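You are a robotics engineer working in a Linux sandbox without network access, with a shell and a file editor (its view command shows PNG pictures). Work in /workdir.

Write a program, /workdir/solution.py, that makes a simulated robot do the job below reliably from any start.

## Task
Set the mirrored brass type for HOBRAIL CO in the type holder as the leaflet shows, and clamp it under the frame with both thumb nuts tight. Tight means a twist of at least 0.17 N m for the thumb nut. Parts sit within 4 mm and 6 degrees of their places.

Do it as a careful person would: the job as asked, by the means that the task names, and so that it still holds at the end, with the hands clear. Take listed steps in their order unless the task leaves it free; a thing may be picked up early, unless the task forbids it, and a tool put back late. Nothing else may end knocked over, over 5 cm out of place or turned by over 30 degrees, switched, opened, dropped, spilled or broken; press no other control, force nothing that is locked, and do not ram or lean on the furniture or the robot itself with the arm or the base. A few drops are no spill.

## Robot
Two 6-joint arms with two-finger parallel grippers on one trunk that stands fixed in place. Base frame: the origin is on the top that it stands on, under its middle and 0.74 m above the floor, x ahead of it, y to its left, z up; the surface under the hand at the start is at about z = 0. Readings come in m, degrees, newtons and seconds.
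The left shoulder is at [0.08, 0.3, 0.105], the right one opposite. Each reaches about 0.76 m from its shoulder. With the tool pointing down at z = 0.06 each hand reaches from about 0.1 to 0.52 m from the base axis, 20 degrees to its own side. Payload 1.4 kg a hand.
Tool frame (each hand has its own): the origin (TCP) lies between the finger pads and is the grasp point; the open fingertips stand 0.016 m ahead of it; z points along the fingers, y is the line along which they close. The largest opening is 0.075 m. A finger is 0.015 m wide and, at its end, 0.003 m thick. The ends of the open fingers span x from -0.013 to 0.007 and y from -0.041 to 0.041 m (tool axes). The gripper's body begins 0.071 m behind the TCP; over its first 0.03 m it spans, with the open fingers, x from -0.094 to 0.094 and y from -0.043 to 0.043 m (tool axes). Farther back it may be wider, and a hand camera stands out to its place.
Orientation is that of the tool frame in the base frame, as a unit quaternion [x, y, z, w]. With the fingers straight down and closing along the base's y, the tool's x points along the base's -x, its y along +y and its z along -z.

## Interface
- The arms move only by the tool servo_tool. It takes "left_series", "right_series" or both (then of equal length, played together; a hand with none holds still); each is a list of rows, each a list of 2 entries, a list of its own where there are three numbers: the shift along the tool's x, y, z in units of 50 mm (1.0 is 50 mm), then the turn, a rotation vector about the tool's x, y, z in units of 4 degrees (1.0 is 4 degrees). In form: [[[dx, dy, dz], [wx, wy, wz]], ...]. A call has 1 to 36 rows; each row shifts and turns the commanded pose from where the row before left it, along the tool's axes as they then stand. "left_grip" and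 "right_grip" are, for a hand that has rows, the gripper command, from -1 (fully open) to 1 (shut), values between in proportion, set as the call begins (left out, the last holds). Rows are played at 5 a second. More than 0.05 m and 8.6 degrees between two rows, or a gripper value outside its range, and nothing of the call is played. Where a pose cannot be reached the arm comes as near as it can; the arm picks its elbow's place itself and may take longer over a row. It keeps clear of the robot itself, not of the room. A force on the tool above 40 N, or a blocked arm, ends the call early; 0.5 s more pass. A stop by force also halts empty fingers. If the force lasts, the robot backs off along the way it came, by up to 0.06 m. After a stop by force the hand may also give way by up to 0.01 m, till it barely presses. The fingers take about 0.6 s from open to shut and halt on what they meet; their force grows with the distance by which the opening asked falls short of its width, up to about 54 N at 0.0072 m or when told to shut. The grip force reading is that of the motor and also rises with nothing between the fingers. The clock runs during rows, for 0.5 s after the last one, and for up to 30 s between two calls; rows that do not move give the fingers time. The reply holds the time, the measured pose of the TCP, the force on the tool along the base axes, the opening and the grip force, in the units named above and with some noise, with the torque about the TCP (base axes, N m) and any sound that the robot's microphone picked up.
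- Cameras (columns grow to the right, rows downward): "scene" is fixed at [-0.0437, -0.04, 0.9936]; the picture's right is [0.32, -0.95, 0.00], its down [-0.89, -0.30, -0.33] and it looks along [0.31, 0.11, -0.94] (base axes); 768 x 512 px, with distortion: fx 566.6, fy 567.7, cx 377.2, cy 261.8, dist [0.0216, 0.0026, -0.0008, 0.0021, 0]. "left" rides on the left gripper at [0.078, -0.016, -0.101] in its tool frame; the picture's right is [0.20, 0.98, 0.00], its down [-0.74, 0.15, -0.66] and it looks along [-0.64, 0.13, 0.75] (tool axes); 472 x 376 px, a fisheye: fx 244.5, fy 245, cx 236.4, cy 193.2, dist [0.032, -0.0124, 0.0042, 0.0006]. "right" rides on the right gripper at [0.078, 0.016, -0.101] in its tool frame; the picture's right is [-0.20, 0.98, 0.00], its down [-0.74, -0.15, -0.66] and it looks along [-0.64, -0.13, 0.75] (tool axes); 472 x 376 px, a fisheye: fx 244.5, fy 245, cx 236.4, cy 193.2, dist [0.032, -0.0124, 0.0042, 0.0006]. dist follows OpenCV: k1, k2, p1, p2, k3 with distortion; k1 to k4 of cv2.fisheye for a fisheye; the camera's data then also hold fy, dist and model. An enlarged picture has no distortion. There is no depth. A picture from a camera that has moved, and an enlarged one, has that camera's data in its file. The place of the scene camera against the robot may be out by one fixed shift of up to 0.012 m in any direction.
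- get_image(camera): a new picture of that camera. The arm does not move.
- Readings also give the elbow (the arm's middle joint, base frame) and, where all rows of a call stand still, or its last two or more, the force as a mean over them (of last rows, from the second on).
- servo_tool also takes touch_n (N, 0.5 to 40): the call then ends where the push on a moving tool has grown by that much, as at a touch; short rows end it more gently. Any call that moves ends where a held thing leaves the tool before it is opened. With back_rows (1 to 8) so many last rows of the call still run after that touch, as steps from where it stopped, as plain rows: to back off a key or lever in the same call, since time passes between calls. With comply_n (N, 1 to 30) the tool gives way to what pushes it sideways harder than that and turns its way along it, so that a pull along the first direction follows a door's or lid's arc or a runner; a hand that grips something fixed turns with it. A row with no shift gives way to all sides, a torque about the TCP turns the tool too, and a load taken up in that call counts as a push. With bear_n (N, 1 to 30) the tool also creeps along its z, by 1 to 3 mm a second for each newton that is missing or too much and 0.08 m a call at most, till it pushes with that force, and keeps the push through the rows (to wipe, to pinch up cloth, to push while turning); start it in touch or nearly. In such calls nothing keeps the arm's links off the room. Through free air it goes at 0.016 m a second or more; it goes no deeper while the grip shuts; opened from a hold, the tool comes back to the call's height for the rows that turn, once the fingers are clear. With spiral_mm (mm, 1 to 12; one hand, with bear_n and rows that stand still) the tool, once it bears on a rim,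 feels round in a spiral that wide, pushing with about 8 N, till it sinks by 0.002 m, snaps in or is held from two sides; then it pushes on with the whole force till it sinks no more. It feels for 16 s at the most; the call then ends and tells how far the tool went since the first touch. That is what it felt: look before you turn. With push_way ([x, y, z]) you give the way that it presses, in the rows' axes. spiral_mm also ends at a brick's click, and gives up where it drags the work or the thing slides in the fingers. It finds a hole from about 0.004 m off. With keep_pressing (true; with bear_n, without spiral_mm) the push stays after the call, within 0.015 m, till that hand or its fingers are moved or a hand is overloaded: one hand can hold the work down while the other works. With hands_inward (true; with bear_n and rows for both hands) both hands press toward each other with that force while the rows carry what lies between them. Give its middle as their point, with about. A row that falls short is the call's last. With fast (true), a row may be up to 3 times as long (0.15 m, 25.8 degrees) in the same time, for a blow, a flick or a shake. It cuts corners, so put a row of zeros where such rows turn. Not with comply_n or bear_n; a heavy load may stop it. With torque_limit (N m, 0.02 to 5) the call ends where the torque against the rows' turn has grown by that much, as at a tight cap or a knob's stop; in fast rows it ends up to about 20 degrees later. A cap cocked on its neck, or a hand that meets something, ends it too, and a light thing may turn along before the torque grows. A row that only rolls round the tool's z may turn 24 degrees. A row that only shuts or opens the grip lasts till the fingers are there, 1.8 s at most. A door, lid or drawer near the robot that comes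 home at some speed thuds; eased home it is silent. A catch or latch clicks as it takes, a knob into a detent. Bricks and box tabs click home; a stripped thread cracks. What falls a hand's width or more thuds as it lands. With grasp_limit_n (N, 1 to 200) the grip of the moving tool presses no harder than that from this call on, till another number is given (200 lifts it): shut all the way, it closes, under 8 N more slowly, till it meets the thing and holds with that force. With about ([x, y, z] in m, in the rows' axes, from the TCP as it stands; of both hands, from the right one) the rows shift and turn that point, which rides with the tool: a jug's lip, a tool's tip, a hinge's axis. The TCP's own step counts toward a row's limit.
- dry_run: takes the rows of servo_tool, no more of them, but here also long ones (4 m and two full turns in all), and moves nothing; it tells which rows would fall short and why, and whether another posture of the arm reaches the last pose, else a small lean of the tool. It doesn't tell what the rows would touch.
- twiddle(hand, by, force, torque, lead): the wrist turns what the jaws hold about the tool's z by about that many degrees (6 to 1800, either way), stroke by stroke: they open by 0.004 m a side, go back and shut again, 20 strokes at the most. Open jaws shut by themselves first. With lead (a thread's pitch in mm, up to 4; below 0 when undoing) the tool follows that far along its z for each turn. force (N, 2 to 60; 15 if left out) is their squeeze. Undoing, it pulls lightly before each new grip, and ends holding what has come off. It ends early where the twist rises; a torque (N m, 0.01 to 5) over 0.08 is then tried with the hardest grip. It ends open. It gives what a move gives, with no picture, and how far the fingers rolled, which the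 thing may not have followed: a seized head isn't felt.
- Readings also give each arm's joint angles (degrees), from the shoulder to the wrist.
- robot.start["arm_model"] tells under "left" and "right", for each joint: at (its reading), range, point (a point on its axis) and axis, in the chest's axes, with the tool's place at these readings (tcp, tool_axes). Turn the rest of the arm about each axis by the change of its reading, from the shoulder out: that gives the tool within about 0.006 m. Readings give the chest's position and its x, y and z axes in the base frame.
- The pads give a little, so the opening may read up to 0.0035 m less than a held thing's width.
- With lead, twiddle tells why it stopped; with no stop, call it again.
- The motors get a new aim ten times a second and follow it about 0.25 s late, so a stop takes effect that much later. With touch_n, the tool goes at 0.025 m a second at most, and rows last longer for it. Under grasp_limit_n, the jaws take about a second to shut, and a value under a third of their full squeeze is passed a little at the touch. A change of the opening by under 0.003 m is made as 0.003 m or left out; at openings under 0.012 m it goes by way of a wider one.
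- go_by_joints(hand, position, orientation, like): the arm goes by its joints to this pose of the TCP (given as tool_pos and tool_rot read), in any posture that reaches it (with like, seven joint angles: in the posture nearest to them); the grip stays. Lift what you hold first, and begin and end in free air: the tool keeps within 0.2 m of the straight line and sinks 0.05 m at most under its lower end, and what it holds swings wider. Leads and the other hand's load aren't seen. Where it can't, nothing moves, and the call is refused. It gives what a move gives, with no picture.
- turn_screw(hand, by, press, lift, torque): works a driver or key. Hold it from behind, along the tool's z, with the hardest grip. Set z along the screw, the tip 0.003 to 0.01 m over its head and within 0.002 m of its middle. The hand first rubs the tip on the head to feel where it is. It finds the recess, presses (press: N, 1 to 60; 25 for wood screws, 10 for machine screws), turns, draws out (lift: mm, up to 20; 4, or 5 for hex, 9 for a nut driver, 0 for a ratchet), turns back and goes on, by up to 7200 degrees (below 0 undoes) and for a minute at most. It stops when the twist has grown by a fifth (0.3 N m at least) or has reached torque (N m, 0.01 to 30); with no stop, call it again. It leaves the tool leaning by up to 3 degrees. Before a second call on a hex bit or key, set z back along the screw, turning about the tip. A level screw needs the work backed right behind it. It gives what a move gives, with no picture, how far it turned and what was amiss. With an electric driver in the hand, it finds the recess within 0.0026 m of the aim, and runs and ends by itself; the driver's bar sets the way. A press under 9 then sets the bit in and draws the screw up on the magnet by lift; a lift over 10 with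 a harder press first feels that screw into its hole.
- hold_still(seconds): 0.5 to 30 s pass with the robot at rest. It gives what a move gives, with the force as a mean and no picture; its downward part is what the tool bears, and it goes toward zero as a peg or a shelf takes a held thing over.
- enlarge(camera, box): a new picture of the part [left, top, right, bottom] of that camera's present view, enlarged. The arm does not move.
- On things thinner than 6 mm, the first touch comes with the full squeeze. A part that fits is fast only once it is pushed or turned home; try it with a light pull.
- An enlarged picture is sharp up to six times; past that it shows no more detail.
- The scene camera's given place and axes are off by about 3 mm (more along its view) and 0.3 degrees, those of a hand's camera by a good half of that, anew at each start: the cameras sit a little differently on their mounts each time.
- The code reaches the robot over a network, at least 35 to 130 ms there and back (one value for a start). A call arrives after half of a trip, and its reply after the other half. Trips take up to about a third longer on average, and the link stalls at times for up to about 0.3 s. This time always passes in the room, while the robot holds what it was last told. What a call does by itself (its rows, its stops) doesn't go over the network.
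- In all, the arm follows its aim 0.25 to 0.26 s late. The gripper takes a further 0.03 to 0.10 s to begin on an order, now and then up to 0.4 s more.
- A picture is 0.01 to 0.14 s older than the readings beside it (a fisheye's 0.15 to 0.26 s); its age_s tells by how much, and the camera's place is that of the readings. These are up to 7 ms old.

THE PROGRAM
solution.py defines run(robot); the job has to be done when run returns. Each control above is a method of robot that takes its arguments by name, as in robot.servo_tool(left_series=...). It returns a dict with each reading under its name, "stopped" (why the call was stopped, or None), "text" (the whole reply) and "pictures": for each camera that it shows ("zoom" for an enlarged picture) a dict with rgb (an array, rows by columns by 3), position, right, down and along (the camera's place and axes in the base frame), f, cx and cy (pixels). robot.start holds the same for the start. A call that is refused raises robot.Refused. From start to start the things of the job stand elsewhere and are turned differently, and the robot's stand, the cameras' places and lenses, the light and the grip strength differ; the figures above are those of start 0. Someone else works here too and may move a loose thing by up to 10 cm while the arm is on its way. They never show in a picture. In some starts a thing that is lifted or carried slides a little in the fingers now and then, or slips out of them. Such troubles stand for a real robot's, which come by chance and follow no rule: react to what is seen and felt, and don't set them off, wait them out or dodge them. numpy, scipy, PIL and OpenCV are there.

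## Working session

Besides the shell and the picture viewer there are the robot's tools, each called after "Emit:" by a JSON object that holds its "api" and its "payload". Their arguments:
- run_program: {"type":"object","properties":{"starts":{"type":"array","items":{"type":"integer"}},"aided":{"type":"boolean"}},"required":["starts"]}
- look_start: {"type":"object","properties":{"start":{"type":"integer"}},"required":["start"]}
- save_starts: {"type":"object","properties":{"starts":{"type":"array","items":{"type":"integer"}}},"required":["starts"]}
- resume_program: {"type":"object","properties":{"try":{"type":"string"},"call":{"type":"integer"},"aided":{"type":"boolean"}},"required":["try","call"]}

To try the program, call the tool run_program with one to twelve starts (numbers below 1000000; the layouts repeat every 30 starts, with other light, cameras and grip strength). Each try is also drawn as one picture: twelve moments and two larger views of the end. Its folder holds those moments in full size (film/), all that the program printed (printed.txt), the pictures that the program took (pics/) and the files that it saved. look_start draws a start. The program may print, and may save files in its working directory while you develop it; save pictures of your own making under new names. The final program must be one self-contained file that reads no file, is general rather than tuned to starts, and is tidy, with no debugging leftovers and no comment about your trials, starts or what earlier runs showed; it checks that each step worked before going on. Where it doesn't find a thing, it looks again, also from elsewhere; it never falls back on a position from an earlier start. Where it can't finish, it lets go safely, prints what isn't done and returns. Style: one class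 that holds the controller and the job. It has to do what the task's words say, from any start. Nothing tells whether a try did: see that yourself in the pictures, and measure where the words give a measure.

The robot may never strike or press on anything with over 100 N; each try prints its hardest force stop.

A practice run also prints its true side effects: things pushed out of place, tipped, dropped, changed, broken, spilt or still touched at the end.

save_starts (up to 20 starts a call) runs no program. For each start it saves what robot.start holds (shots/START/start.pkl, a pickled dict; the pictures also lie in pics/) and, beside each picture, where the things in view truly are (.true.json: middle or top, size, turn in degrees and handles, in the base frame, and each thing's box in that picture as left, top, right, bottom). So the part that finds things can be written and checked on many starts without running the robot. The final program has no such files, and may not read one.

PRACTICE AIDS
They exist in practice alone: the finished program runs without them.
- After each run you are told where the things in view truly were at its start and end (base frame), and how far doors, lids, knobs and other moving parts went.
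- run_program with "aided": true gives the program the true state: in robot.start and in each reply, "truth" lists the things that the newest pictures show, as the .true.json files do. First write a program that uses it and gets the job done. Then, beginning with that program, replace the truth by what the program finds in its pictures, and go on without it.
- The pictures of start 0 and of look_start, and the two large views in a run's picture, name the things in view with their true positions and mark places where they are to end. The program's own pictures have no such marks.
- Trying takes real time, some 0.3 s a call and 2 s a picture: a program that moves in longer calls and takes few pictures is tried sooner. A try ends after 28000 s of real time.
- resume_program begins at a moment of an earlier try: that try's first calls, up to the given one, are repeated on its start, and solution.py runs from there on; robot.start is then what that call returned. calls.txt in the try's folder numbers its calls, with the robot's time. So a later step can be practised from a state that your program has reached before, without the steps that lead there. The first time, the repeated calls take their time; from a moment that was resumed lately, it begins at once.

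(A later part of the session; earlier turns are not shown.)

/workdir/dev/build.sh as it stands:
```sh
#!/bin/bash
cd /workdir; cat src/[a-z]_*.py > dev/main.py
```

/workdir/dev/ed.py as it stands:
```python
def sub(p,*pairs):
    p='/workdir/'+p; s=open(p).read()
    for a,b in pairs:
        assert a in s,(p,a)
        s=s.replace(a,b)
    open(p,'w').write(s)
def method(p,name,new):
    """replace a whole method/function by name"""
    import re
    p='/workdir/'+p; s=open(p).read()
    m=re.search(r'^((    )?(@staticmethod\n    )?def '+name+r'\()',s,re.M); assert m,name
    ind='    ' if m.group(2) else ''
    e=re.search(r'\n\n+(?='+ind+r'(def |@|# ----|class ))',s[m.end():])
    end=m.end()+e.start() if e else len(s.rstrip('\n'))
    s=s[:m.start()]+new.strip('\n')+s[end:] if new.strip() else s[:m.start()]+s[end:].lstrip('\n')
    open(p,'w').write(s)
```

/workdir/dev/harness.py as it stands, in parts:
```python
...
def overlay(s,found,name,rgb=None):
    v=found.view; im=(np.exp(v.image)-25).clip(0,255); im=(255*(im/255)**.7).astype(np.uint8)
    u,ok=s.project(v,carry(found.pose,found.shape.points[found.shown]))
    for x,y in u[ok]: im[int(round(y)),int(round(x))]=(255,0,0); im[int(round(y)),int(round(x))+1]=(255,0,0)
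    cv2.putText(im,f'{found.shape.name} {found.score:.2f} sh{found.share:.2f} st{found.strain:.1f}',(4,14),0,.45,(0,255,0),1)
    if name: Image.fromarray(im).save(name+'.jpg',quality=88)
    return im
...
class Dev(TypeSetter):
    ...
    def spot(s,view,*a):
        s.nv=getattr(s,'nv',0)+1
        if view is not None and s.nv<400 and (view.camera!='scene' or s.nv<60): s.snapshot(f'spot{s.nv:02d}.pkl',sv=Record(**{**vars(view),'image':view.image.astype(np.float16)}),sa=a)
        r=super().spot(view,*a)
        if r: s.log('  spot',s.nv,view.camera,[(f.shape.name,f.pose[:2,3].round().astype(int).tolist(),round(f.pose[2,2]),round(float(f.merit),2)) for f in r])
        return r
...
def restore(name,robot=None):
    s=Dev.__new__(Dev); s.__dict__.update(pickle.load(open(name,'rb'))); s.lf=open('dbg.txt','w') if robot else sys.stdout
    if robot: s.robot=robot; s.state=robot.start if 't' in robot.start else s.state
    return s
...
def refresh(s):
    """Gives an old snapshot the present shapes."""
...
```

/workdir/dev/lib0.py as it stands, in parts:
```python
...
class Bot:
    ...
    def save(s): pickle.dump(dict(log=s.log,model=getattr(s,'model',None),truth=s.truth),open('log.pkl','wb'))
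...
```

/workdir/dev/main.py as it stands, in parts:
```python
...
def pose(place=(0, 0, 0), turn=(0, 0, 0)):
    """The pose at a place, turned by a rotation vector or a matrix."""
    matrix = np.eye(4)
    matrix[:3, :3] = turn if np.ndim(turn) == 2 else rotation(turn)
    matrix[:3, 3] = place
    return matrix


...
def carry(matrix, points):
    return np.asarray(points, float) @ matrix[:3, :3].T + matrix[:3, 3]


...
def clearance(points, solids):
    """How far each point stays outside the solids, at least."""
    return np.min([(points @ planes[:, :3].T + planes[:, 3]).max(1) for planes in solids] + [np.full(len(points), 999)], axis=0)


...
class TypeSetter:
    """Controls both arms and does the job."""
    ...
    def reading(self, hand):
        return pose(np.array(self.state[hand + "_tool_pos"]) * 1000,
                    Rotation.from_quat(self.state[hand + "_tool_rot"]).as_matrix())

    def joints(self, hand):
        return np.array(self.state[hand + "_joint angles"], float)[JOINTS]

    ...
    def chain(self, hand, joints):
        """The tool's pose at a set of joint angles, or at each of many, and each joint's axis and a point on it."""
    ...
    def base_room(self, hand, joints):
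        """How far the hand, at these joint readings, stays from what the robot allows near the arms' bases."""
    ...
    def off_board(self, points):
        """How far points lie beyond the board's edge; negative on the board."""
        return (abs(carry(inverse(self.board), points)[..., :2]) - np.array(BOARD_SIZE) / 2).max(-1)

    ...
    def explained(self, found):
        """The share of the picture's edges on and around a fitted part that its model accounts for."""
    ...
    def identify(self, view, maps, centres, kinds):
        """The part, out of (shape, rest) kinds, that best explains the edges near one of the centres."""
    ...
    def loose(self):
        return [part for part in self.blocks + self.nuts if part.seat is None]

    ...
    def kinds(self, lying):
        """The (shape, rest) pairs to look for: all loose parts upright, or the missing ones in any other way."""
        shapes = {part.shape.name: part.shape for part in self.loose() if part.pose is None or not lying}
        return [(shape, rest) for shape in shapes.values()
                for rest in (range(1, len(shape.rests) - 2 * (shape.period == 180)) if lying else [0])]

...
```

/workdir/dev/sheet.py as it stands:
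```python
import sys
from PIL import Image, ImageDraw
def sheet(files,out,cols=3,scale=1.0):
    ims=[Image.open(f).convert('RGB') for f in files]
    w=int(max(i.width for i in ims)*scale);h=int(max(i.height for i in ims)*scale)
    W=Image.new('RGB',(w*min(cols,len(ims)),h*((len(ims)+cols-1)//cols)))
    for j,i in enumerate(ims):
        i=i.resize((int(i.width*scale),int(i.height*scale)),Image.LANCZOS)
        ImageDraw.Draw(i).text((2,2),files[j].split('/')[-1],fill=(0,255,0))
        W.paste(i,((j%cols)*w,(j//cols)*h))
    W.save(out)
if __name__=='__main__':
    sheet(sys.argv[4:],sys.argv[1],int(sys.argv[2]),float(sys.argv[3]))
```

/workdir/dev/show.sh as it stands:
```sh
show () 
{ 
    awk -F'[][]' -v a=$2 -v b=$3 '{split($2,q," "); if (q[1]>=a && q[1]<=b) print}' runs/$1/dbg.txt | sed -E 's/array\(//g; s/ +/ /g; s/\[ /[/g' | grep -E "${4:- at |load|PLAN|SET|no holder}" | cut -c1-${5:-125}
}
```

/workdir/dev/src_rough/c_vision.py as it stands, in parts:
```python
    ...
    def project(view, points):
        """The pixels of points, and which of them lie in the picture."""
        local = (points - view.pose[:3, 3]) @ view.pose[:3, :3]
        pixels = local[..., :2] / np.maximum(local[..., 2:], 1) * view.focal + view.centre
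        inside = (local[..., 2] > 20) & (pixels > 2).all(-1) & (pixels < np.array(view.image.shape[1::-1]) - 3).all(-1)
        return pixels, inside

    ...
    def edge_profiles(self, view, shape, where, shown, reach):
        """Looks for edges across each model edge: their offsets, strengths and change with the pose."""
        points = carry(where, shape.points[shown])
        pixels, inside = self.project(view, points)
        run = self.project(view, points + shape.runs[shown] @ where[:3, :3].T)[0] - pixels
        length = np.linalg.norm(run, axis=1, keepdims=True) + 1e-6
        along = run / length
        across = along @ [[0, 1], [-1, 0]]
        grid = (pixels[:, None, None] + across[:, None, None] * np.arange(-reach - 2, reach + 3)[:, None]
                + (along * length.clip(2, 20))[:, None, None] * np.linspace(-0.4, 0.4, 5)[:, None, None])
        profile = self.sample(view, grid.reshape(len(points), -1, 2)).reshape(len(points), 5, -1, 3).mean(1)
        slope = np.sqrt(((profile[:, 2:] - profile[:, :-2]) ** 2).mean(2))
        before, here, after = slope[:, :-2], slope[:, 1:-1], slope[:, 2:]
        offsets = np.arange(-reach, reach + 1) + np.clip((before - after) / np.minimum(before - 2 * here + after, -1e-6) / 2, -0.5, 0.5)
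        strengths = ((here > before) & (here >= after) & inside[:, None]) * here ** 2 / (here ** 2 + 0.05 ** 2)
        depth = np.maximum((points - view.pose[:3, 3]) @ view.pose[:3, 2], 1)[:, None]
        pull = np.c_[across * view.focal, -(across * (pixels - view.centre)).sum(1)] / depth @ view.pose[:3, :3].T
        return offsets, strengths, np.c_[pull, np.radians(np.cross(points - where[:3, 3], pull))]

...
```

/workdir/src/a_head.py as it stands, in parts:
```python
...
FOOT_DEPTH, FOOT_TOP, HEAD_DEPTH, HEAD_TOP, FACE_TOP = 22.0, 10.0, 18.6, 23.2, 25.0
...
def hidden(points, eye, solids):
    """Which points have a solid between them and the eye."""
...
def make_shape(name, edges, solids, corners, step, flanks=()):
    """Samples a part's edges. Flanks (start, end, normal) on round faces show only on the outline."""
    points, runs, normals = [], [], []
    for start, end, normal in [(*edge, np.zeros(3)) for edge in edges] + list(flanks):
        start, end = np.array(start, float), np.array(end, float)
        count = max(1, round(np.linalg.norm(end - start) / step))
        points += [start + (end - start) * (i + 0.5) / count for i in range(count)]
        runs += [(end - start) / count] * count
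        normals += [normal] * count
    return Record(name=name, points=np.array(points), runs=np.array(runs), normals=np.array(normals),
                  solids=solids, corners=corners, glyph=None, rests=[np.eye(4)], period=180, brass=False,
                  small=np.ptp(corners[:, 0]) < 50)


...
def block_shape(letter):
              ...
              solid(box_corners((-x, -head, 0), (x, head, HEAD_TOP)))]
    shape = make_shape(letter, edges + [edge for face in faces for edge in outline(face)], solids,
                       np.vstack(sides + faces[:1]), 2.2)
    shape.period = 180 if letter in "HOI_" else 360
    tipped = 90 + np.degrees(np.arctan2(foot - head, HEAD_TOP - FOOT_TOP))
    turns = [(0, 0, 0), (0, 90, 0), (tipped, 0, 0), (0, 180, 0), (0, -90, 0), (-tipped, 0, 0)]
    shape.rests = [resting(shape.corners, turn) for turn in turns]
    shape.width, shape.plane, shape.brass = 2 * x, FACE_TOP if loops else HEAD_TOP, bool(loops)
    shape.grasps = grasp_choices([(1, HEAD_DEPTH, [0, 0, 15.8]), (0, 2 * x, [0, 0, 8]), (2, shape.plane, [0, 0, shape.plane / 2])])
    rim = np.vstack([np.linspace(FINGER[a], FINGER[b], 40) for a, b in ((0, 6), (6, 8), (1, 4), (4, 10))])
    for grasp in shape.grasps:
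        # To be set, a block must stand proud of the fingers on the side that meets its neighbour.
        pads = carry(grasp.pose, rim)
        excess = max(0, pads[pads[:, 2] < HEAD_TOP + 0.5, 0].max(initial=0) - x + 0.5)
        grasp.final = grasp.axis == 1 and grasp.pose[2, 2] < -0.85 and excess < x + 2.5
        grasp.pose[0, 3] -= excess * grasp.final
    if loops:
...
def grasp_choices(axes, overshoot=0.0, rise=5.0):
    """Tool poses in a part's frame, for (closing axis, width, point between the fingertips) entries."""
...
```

```bash
cd /workdir && cat dev/t_one.py; cat > dev/t_one.py <<'E'
import sys; sys.path.insert(0,'/workdir/dev')
from harness import *
s=refresh(restore('/workdir/runs/'+sys.argv[1])); v=s.sv; v.image=v.image.astype(np.float32); centre,radius,kinds=s.sa
ims=[]
for name,ks in (('up',s.kinds(False)),('lying',[(s.shapes[n],r) for n in sys.argv[2] for r in range(1,len(s.shapes[n].rests)-2*(s.shapes[n].period==180))])):
    orig=s.identify
    def ident(*a):
        f=TypeSetter.identify(s,*a)
        if f: print(name,f.shape.name,f.pose[:3,3].round(),f.pose[2,2].round(),'sc %.2f merit %.2f expl %.2f'%(f.score,f.merit,s.explained(f))); ims.append(overlay(s,f,None))
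        return f
    s.identify=ident
    TypeSetter.spot(s,v,centre,radius,ks)
W=np.hstack(ims[:4]); Image.fromarray(W).save('/workdir/dev/t.png'); print(W.shape)
E
python3 dev/t_one.py 038_start8/spot32.pkl _
```

```text
from harness import *
run=sys.argv[1]
class D(Dev):
    def identify(s,view,maps,centre,kinds):
        s.fits=[]; f=super().identify(view,maps,centre,kinds)
        print('  cand',centre.round(),[(q.shape.name,round(q.pose[2,2]),round(q.score,2),round(q.share,2),round(float(getattr(q,'merit',-1)),2)) for q in s.fits[:5]])
        return f
    def fit(s,*a,**k):
        f=TypeSetter.fit(s,*a,**k)
        if f: s.fits.append(f)
        return f
    def snapshot(s,*a,**k): pass
for k in map(int,sys.argv[2:]):
    s=restore(f'runs/{run}/spot{k:02d}.pkl'); s.__class__=D; v=s.sv; v.image=v.image.astype(np.float32)
    print(k,v.camera,s.sa[0].round(),s.board[:3,3].round(),s.scene.errors)
    s.spot(v,*s.sa)
up _ [210. 238.  10.] 1.0 sc 0.71 merit 0.71 expl 0.85
lying _ [209. 239.  32.] -1.0 sc 0.77 merit 0.77 expl 0.69
lying _ [123. 158.  24.] -1.0 sc 0.33 merit 0.18 expl 0.44
(472, 1416, 3)
```

View /workdir/dev/t.png

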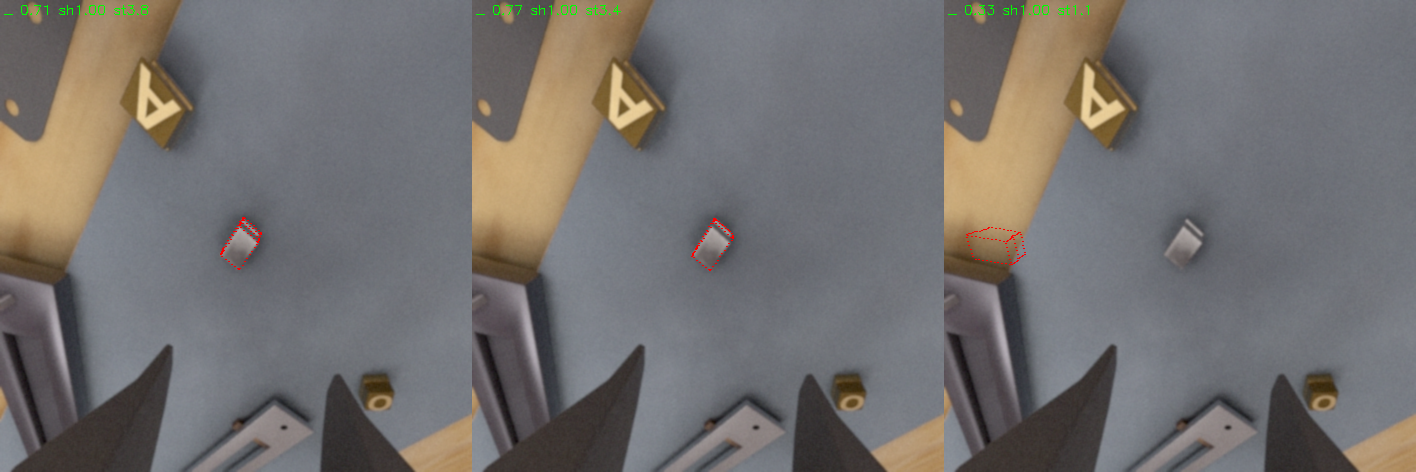

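```bash
cd /workdir && . dev/show.sh; show 038_start8 513 560 "inspect|spot|SEARCH" 120 | head; ls runs/038_start8/spot*.pkl | tail -45 | tr '\n' ' ' | sed 's/runs.038_start8.//g'; python3 dev/t_one.py 038_start8/spot97.pkl _;  cp dev/t.png dev/a.png; python3 dev/t_one.py 038_start8/spot98.pkl _; python3 dev/sheet.py dev/s.png 1 0.8 dev/a.png dev/t.png
```

```text
[518 t=836] SEARCH ['_']
[518 t=836] inspect [248. 45. 12.]
[544 t=871] spot 107 scene [('nut', [423, 32], 1, 0.75)]
[544 t=871] spot 109 scene [('_', [33, 16], 1, 0.6)]
[544 t=871] spot 110 scene [('nut', [423, 32], 1, 0.73)]
[544 t=871] spot 112 scene [('_', [33, 17], 1, 0.59)]
[544 t=871] inspect [423. 32. 22.]
[548 t=892] spot 119 left [('nut', [422, 36], 1, 0.78)]
[548 t=892] inspect [33. 16. 11.]
[555 t=919] spot 130 scene [('_', [250, 30], 0, 0.71)]
spot36.pkl spot37.pkl spot38.pkl spot39.pkl spot40.pkl spot41.pkl spot42.pkl spot43.pkl spot44.pkl spot45.pkl spot46.pkl spot47.pkl spot48.pkl spot49.pkl spot50.pkl spot51.pkl spot52.pkl spot53.pkl spot54.pkl spot55.pkl spot56.pkl spot57.pkl spot58.pkl spot59.pkl spot79.pkl spot80.pkl spot81.pkl spot82.pkl spot83.pkl spot84.pkl spot85.pkl spot86.pkl spot87.pkl spot88.pkl spot89.pkl spot90.pkl spot91.pkl spot92.pkl spot93.pkl spot94.pkl spot95.pkl spot96.pkl spot97.pkl spot98.pkl spot99.pkl up _ [249.  44.  13.] 1.0 sc 0.48 merit 0.48 expl 0.80
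up _ [249.  44.  13.] 1.0 sc 0.47 merit 0.47 expl 0.80
lying _ [249.  33.  25.] -0.0 sc 0.64 merit 0.64 expl 0.88
lying _ [249.  33.  25.] -0.0 sc 0.64 merit 0.64 expl 0.88
(472, 1888, 3)
up _ [249.  44.  13.] 1.0 sc 0.48 merit 0.48 expl 0.80
up _ [249.  44.  13.] 1.0 sc 0.47 merit 0.47 expl 0.80
lying _ [249.  33.  25.] -0.0 sc 0.64 merit 0.64 expl 0.88
lying _ [249.  33.  25.] -0.0 sc 0.64 merit 0.64 expl 0.88
(472, 1888, 3)
```

View /workdir/dev/s.png

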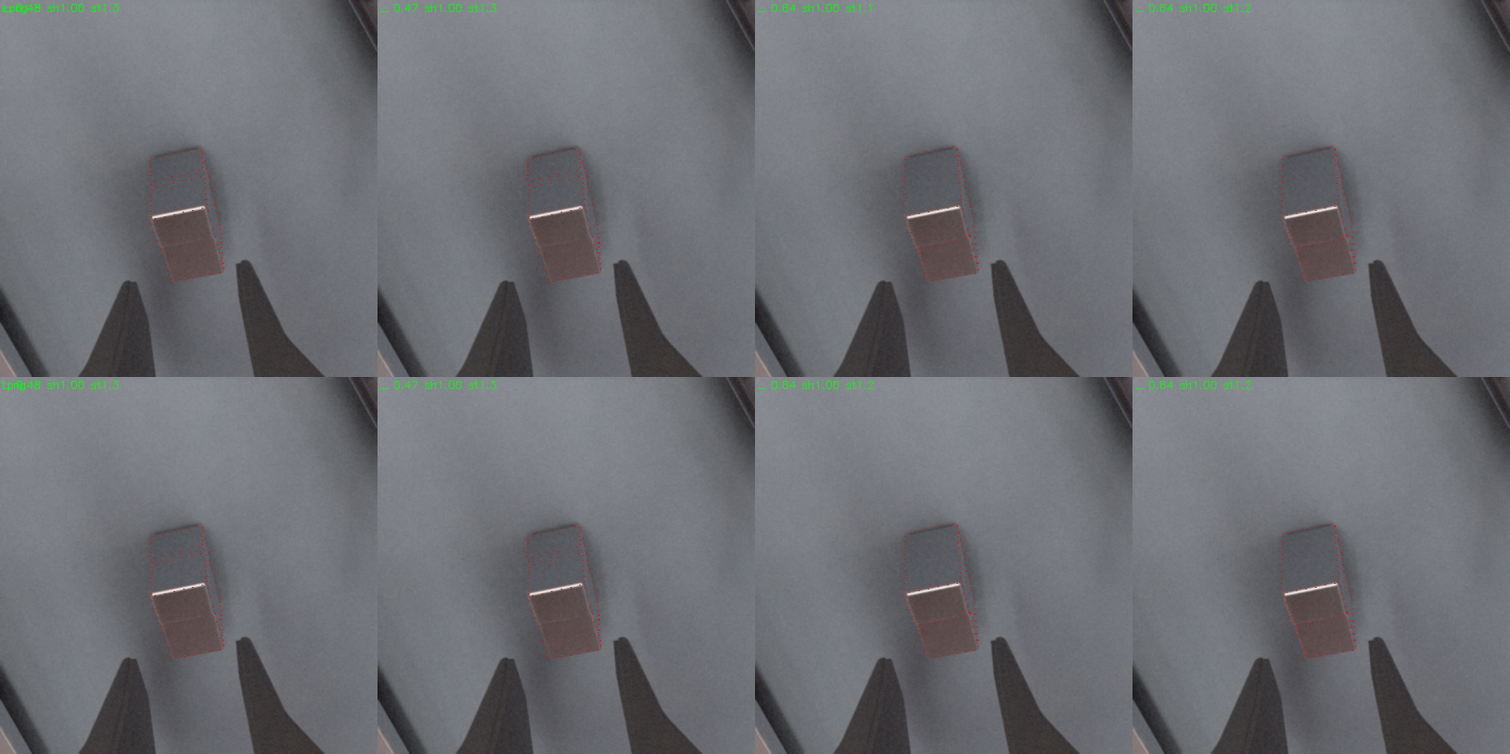

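```bash
cd /workdir && df -h . | tail -1; du -sh runs; for d in runs/03*; do echo -n "$(basename $d):$(ls $d/spot*.pkl 2>/dev/null | wc -l) "; done; cat > dev/t_sp.py <<'E'
import sys,glob; sys.path.insert(0,'/workdir/dev')
from harness import *
import multiprocessing as mp
def job(f):
    try: s=restore(f)
    except Exception as e: return []
    v=s.sv
    if v.camera=='scene' or s.truth is None: return []
    centre,radius,kinds=s.sa
    if kinds and kinds[0][1]!=0: return []
    s=refresh(s); v.image=v.image.astype(np.float32); out=[]
    T=[t for t in s.truth if 'spacer' in t['name']]
    others=[t for t in s.truth if ('block' in t['name'] or 'nut' in t['name']) and 'spacer' not in t['name']]
    sh=s.shapes['_']
    for p in s.loose(): p.pose=None
    def ident(view,maps,centres,kinds):
        r=TypeSetter.identify(s,view,maps,centres,kinds)
        if r:
            m=carry(r.pose,sh.corners).mean(0)
            d=np.linalg.norm(m[:2]-np.array(T[0]['centre'][:2])*1000) if T else 999
            o=min([np.linalg.norm(m[:2]-np.array(t['centre'][:2])*1000) for t in others]+[999])
            out.append(dict(f=f,d=d,o=o,score=r.score,merit=float(r.merit),expl=float(s.explained(r)),up=r.pose[2,2],tilt=T[0].get('tilt') if T else None,m=m,off=s.off_board(m),wall=clearance(m[None],s.walls)[0]))
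        return r
    s.identify=ident
    TypeSetter.spot(s,v,centre,radius,[(sh,r) for r in range(4)])
    return out
if __name__=='__main__':
    fs=sorted(f for d in sys.argv[1:] for f in glob.glob(f'/workdir/runs/{d}/spot*.pkl'))
    with mp.Pool(2) as p: R=[r for x in p.map(job,fs,4) for r in x]
    pickle.dump(R,open('/workdir/dev/sp.pkl','wb')); print(len(R))
E
export OMP_NUM_THREADS=1; time python3 dev/t_sp.py '038*' '036*' '035*' '034*'
```

```text
/dev/vda        252G   17G   65G  21% /
15G	runs
030_start0:89 030_start14:89 030_start17:89 030_start2:89 031_start2:0 032_start2:0 033_start17:15 034_start2:4 035_start17:8 036_start1:115 036_start4:46 036_start5:38 036_start6:88 036_start7:71 036_start8:119 037_start8:0 037_start9:0 038_start1:135 038_start10:150 038_start11:99 038_start8:157 1199
real	2m3.525s
user	3m56.572s
sys	0m4.178s
```

```bash
cd /workdir && cat > dev/t_sp2.py <<'E'
import pickle,numpy as np
R=pickle.load(open('/workdir/dev/sp.pkl','rb'))
P=[r for r in R if r['d']<28 and r['o']>r['d']]; N=[r for r in R if r not in P] if 0 else [r for r in R if not(r['d']<28 and r['o']>r['d'])]
print(len(P),len(N))
f=lambda r:f"{r['f'][14:-4]} d{r['d']:.0f} o{r['o']:.0f} sc{r['score']:.2f} m{r['merit']:.2f} e{r['expl']:.2f} up{r['up']:.0f} t{r['tilt']} off{r['off']:.0f} wall{r['wall']:.0f}"
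for r in sorted(P,key=lambda r:r['merit']+.5*r['expl'])[:14]: print('P',f(r))
print('wrong rest',[f(r) for r in P if (r['up']>.8)!=(r['tilt']<20)])
for r in sorted([r for r in N if r['o']>25],key=lambda r:-r['merit']-.5*r['expl'])[:14]: print('N',f(r))
for r in sorted([r for r in N if r['o']<=25],key=lambda r:-r['merit']-.5*r['expl'])[:5]: print('O',f(r))
E
python3 dev/t_sp2.py
```

```text
30 1169
P 036_start5/spot35 d20 o155 sc0.49 m0.49 e0.52 up-0 t0 off-107 wall165
P 038_start8/spot141 d12 o82 sc0.53 m0.53 e0.47 up-0 t97 off-117 wall160
P 038_start8/spot99 d11 o82 sc0.58 m0.58 e0.50 up-0 t97 off-117 wall159
P 038_start8/spot99 d11 o82 sc0.58 m0.58 e0.50 up-0 t97 off-117 wall159
P 038_start8/spot193 d9 o85 sc0.60 m0.60 e0.80 up-0 t97 off-118 wall156
P 038_start8/spot193 d9 o85 sc0.61 m0.61 e0.80 up-0 t97 off-118 wall156
P 036_start8/spot33 d7 o69 sc0.65 m0.65 e0.75 up1 t0 off-73 wall110
P 038_start8/spot97 d8 o82 sc0.63 m0.63 e0.87 up-0 t97 off-115 wall156
P 038_start8/spot191 d8 o82 sc0.66 m0.66 e0.81 up-0 t97 off-116 wall157
P 038_start8/spot97 d8 o82 sc0.64 m0.64 e0.88 up-0 t97 off-115 wall156
P 036_start1/spot29 d8 o35 sc0.68 m0.67 e0.83 up1 t0 off-8 wall82
P 038_start8/spot191 d8 o82 sc0.68 m0.68 e0.82 up-0 t97 off-116 wall157
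P 038_start1/spot29 d9 o36 sc0.69 m0.68 e0.84 up1 t0 off-6 wall81
P 036_start5/spot35 d12 o160 sc0.69 m0.69 e0.84 up1 t0 off-100 wall159
wrong rest ['036_start5/spot35 d20 o155 sc0.49 m0.49 e0.52 up-0 t0 off-107 wall165']
N 038_start10/spot171 d405 o134 sc0.73 m0.73 e0.83 up-1 t0 off74 wall-8
N 038_start10/spot271 d295 o213 sc0.66 m0.66 e0.92 up-1 t0 off75 wall-1
N 038_start10/spot111 d436 o154 sc0.73 m0.73 e0.78 up-1 t0 off58 wall-2
N 036_start8/spot77 d619 o118 sc0.76 m0.76 e0.67 up-1 t0 off14 wall25
N 036_start6/spot65 d581 o147 sc0.76 m0.76 e0.65 up-1 t0 off105 wall2
N 036_start1/spot71 d677 o154 sc0.60 m0.60 e0.86 up1 t0 off80 wall2
N 036_start1/spot63 d690 o173 sc0.66 m0.65 e0.76 up-1 t0 off97 wall0
N 038_start10/spot223 d427 o230 sc0.68 m0.68 e0.70 up-0 t0 off63 wall-10
N 038_start11/spot69 d753 o155 sc0.61 m0.61 e0.84 up-1 t0 off83 wall135
N 038_start1/spot155 d579 o220 sc0.57 m0.57 e0.90 up-0 t0 off94 wall-0
N 038_start8/spot121 d275 o187 sc0.60 m0.60 e0.82 up1 t97 off161 wall-8
N 036_start6/spot65 d562 o138 sc0.59 m0.59 e0.82 up1 t0 off95 wall1
N 038_start1/spot155 d616 o252 sc0.66 m0.66 e0.66 up-1 t0 off94 wall-4
N 036_start1/spot139 d616 o251 sc0.67 m0.67 e0.65 up-1 t0 off94 wall-4
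O 035_start17/spot77 d84 o3 sc0.95 m0.80 e0.76 up-1 t0 off-145 wall188
O 036_start6/spot77 d446 o8 sc0.90 m0.80 e0.64 up1 t0 off-155 wall180
O 036_start6/spot78 d446 o8 sc0.89 m0.79 e0.64 up1 t0 off-155 wall180
O 036_start7/spot23 d459 o5 sc0.88 m0.77 e0.62 up1 t0 off-51 wall64
O 034_start2/spot93 d452 o11 sc0.87 m0.75 e0.63 up1 t0 off-153 wall159
```

```bash
cd /workdir && python3 - <<'E'
import sys; sys.path.insert(0,'dev')
from ed import *
sub('src/a_head.py',("period=180, brass=False,\n","period=180, brass=False, faint=0.05,\n"),
 ("    shape.grasps = grasp_choices([(1, HEAD_DEPTH","    shape.faint = 0.05 if loops else 0.025\n    shape.grasps = grasp_choices([(1, HEAD_DEPTH"))
sub('src/c_vision.py',("(here ** 2 + 0.05 ** 2)","(here ** 2 + shape.faint ** 2)"))
sub('dev/t_sp.py',("    return out\n","""    if T and T[0]['centre'][2]<.03 and not any(r['d']<22 for r in out):
        c=np.array(T[0]['centre'])*1000
        if abs(c-centre)[:2].max()<radius-10 and s.project(v,c)[1] and not hidden(c[None],v.pose[:3,3],v.blockers)[0]: print('MISS',f,c.round(),centre.round(),radius)
    return out
"""))
sub('dev/t_sp2.py',("for r in sorted([r for r in N if r['o']>25],key=lambda r:-r['merit']-.5*r['expl'])[:14]: print('N',f(r))",
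"""for r in sorted([r for r in N if r['o']>25 and r['wall']>12 and r['off']>-5],key=lambda r:-r['merit']-.5*r['expl'])[:6]: print('N',f(r))
for r in sorted([r for r in N if r['o']>25 and r['wall']>12 and r['off']<=-5],key=lambda r:-r['merit']-.5*r['expl'])[:6]: print('B',f(r))"""))
E
python3 dev/t_sp2.py | grep -E '^(N|B)'; dev/build.sh; export OMP_NUM_THREADS=1; python3 dev/t_sp.py '038*' '036*' '035*' '034*' | cut -c1-120; python3 dev/t_sp2.py | grep -v '^O'
```

```text
N 036_start8/spot77 d619 o118 sc0.76 m0.76 e0.67 up-1 t0 off14 wall25
N 038_start11/spot69 d753 o155 sc0.61 m0.61 e0.84 up-1 t0 off83 wall135
N 036_start8/spot93 d529 o75 sc0.57 m0.57 e0.80 up-0 t0 off2 wall34
N 036_start8/spot79 d710 o165 sc0.58 m0.58 e0.73 up-0 t0 off75 wall81
N 036_start8/spot93 d517 o79 sc0.57 m0.57 e0.73 up-0 t0 off16 wall23
N 038_start8/spot159 d508 o198 sc0.67 m0.52 e0.83 up-1 t97 off77 wall20
B 038_start8/spot187 d180 o155 sc0.50 m0.50 e0.90 up1 t97 off-116 wall125
B 036_start8/spot105 d303 o173 sc0.61 m0.61 e0.67 up-0 t0 off-115 wall153
B 038_start10/spot111 d413 o125 sc0.65 m0.63 e0.62 up1 t0 off-6 wall56
B 038_start1/spot149 d669 o196 sc0.60 m0.60 e0.65 up-1 t0 off-10 wall89
B 038_start10/spot225 d411 o156 sc0.61 m0.61 e0.59 up-1 t0 off-9 wall63
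B 036_start8/spot130 d482 o27 sc0.78 m0.63 e0.55 up1 t0 off-154 wall159
1193
27 1166
P 038_start8/spot141 d13 o82 sc0.61 m0.61 e0.46 up-0 t97 off-117 wall161
P 038_start8/spot99 d11 o82 sc0.66 m0.66 e0.49 up-0 t97 off-117 wall159
P 038_start8/spot99 d11 o82 sc0.66 m0.66 e0.50 up-0 t97 off-117 wall159
P 036_start8/spot33 d7 o68 sc0.67 m0.67 e0.74 up1 t0 off-72 wall109
P 038_start8/spot95 d21 o127 sc0.72 m0.72 e0.73 up-0 t97 off-153 wall160
P 038_start8/spot193 d9 o85 sc0.71 m0.71 e0.80 up-0 t97 off-118 wall156
P 038_start8/spot193 d9 o85 sc0.71 m0.71 e0.80 up-0 t97 off-118 wall156
P 036_start1/spot29 d8 o35 sc0.74 m0.73 e0.84 up1 t0 off-8 wall82
P 038_start1/spot29 d9 o36 sc0.75 m0.74 e0.84 up1 t0 off-6 wall81
P 038_start8/spot31 d7 o72 sc0.74 m0.74 e0.85 up1 t0 off-76 wall113
P 038_start8/spot191 d8 o82 sc0.76 m0.76 e0.82 up-0 t97 off-116 wall157
P 036_start7/spot27 d5 o41 sc0.78 m0.78 e0.83 up1 t0 off-48 wall114
P 036_start4/spot33 d2 o46 sc0.81 m0.81 e0.79 up1 t0 off-19 wall99
P 035_start17/spot75 d4 o84 sc0.81 m0.81 e0.79 up1 t0 off-135 wall189
wrong rest []
N 038_start11/spot69 d753 o155 sc0.67 m0.67 e0.84 up-1 t0 off83 wall135
N 036_start8/spot93 d529 o75 sc0.67 m0.67 e0.80 up-0 t0 off3 wall34
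N 036_start8/spot93 d518 o79 sc0.69 m0.69 e0.73 up-0 t0 off16 wall23
N 036_start8/spot79 d710 o165 sc0.67 m0.67 e0.74 up-0 t0 off75 wall81
N 036_start8/spot77 d620 o118 sc0.70 m0.70 e0.67 up-1 t0 off14 wall25
N 036_start8/spot79 d710 o165 sc0.62 m0.62 e0.76 up-0 t0 off75 wall81
B 038_start8/spot187 d180 o154 sc0.56 m0.56 e0.91 up1 t97 off-116 wall126
B 036_start8/spot119 d207 o32 sc0.77 m0.62 e0.79 up-0 t0 off-113 wall159
B 038_start10/spot111 d413 o125 sc0.69 m0.66 e0.62 up1 t0 off-6 wall56
B 036_start8/spot103 d289 o175 sc0.73 m0.73 e0.48 up-1 t0 off-112 wall158
B 038_start10/spot165 d413 o126 sc0.66 m0.64 e0.61 up-1 t0 off-7 wall59
B 038_start10/spot225 d411 o156 sc0.65 m0.65 e0.59 up-1 t0 off-9 wall63
```

```bash
cd /workdir && grep -E "DRAW|LINE" runs/038_start10/dbg.txt | sed -E 's/,-?[0-9]\.[0-9]//g' | cut -c1-170; python3 - <<'E'
import sys,glob,pickle; sys.path.insert(0,'/workdir/dev')
from harness import *
last=None
for f in sorted(glob.glob('/workdir/runs/038_start10/v*.pkl')):
    d=pickle.load(open(f,'rb')); H=[t for t in d['truth'] if 'holder' in t['name']]
    if H:
        c=np.array(H[0]['centre'][:2])*1000
        if last is None or np.linalg.norm(c-last)>1.5: print(f[-8:],round(d['state']['t']),c,H[0]['yaw']); last=c
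E
```

```text
[95 t=190] DRAW [0. 0. 0. 0. 0. 0.]
[135 t=237] LINE True H 0.2(0.7)
[180 t=293] LINE True H 0.2(0.7) O 4.4(4.8)
[251 t=389] LINE True H 3.6(0.7) O 4.7(0.7) B 12.5(8.0)
[336 t=493] LINE True H 3.7(0.7) O 3.8(0.7) B 11.5(0.7) R 11.6(4.5)
[381 t=550] LINE True H 3.7(0.7) O 3.8(0.7) B 11.5(0.7) R 11.6(0.4) A 11.6(1.3)
[422 t=609] LINE True H 3.7(0.7) O 3.8(0.7) B 11.5(0.7) R 11.6(0.4) A 11.6(1.3) I 16.2(5.5)
[469 t=673] LINE True H 3.7(0.7) O 3.8(0.7) B 11.5(0.7) R 11.6(0.4) A 11.6(0.0) I 11.7(1.0) L 16.3(5.0)
[510 t=727] LINE False H 3.7(1.0) O 3.8(0.7) B 11.5(0.7) R 11.6(0.4) A 11.6(0.3) I 11.7(0.1) L 16.3(0.9) _ 16.3(0.9)
[512 t=733] LINE False H 3.7(1.0) O 3.8(0.7) B 11.5(0.7) R 11.6(0.4) A 11.6(0.3) I 11.7(0.1) L 16.3(0.9) _ 16.3(0.9)
[514 t=736] LINE False H 3.7(1.0) O 3.8(0.7) B 11.5(0.7) R 11.6(0.4) A 11.6(0.3) I 11.7(0.1) L 16.3(0.9) _ 16.3(0.9)
v001.pkl 11 [239.  81.] -110.0
v147.pkl 542 [238.  77.] -110.0
v208.pkl 714 [238.  74.] -110.0
v210.pkl 717 [236.  70.] -109.0
v211.pkl 719 [235.  66.] -109.0
v212.pkl 722 [234.  59.] -109.0
```

```bash
cd /workdir && python3 - <<'E'
import sys,glob,pickle; sys.path.insert(0,'/workdir/dev')
from harness import *
s=refresh(restore('/workdir/runs/038_start8/spot01.pkl'))
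for n in (15,16,17,18,19,20,30):
    d=pickle.load(open(f'/workdir/runs/038_start8/v{n:03d}.pkl','rb')); st=d['state']; s.state=st
    j=s.joints('right'); print(n,round(st['t']),j.round(),s.reading('right')[:3,3].round(),s.joints('left').round(),s.base_room('right',j).round(),'chain',s.chain('right',j)[2][2:5].round().tolist())
print(s.chain('left',s.joints('left'))[2].round())
E
grep -E "locate right" runs/038_start8/dbg.txt | head -24 | tail -8 | cut -c1-130
```

```text
15 79 [45. 10. 96. 73. 90. 45.] [242. -75. 111.] [-63. -24. 116.  63.  89.  -4.] 172.0 chain [[108.0, -252.0, 365.0], [288.0, -75.0, 351.0], [316.0, -48.0, 277.0]]
16 79 [45. 10. 96. 73. 90. 45.] [242. -75. 111.] [-63. -24. 116.  63.  89.  -4.] 172.0 chain [[108.0, -252.0, 365.0], [288.0, -75.0, 351.0], [316.0, -48.0, 277.0]]
17 87 [ 88.  28.  74.  76.  89. -72.] [114.  90. 106.] [-63. -24. 116.  63.  89.  -4.] 42.0 chain [[66.0, -156.0, 338.0], [76.0, 96.0, 348.0], [78.0, 138.0, 276.0]]
18 87 [ 88.  28.  74.  76.  89. -72.] [114.  90. 106.] [-63. -24. 116.  63.  89.  -4.] 42.0 chain [[66.0, -156.0, 338.0], [76.0, 96.0, 348.0], [78.0, 138.0, 276.0]]
19 90 [ 88.  28.  74.  76.  89. -72.] [114.  90. 106.] [-63. -24. 116.  63.  89.  -4.] 42.0 chain [[66.0, -156.0, 338.0], [76.0, 96.0, 348.0], [78.0, 138.0, 275.0]]
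20 90 [ 88.  28.  74.  76.  89. -72.] [114.  90. 106.] [-63. -24. 116.  63.  89.  -4.] 42.0 chain [[66.0, -156.0, 338.0], [76.0, 96.0, 348.0], [78.0, 138.0, 275.0]]
30 105 [ 88.  28.  74.  76.  89. -72.] [113.  90. 106.] [-64. -24. 116.  63.  89.  -4.] 41.0 chain [[66.0, -156.0, 338.0], [75.0, 96.0, 348.0], [77.0, 138.0, 276.0]]
[[ 60. 300.  64.]
 [ 69. 318. 105.]
 [ 21. 222. 347.]
 [132. 444. 395.]
 [162. 504. 345.]
 [153. 484. 296.]]
[163 t=292] 31 locate right H sc 0.92 sh 1.00 st 1.9 [ 2.5  0.4  4.1 -0.3 -0.6 -0.4] err [ -2.07 -12.36] yaw -0.1 tz 0.024 tilt 0
[165 t=294] 32 locate right H sc 0.89 sh 1.00 st 1.3 [-1.  -0.9  0.9 -0.5 -0.2 -0.2] err [ -5.19 -11.7 ] yaw -0.3 tz 0.024 tilt 0
[167 t=296] 33 locate right H sc 0.85 sh 1.00 st 1.6 [ 0.6  0.7  1.3 -0.6  0.1 -0.8] err [ -4.2  -10.29] yaw -1.1 tz 0.024 tilt 0
[169 t=297] 34 locate right H sc 0.84 sh 1.00 st 1.2 [-0.1 -0.1  1.3 -0.3 -0.2  0.8] err [ -4.57 -10.12] yaw -0.3 tz 0.024 tilt 0
[171 t=298] 35 locate right H sc 0.85 sh 1.00 st 0.9 [-0.1 -0.2  1.1 -0.2 -0.3  0. ] err [ -4.72 -10.13] yaw -0.3 tz 0.024 tilt 0
[173 t=300] 36 locate right H sc 0.82 sh 1.00 st 1.4 [ 0.4 -0.7  0.4 -0.6  0.1 -1. ] err [ -4.39 -10.71] yaw -1.3 tz 0.024 tilt 0
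[241 t=407] 69 locate right B sc 0.89 sh 1.00 st 2.6 [-5.8  4.9 -3.6 -0.4  0.2  0.6] err [-11.04 -16.47] yaw -0.3 tz 0.024 tilt 0
[243 t=409] 70 locate right B sc 0.88 sh 1.00 st 1.6 [-0.3 -0.1 -1.7 -0.5 -0.2 -0.3] err [ -9.33 -17.49] yaw -0.7 tz 0.024 tilt 0
```

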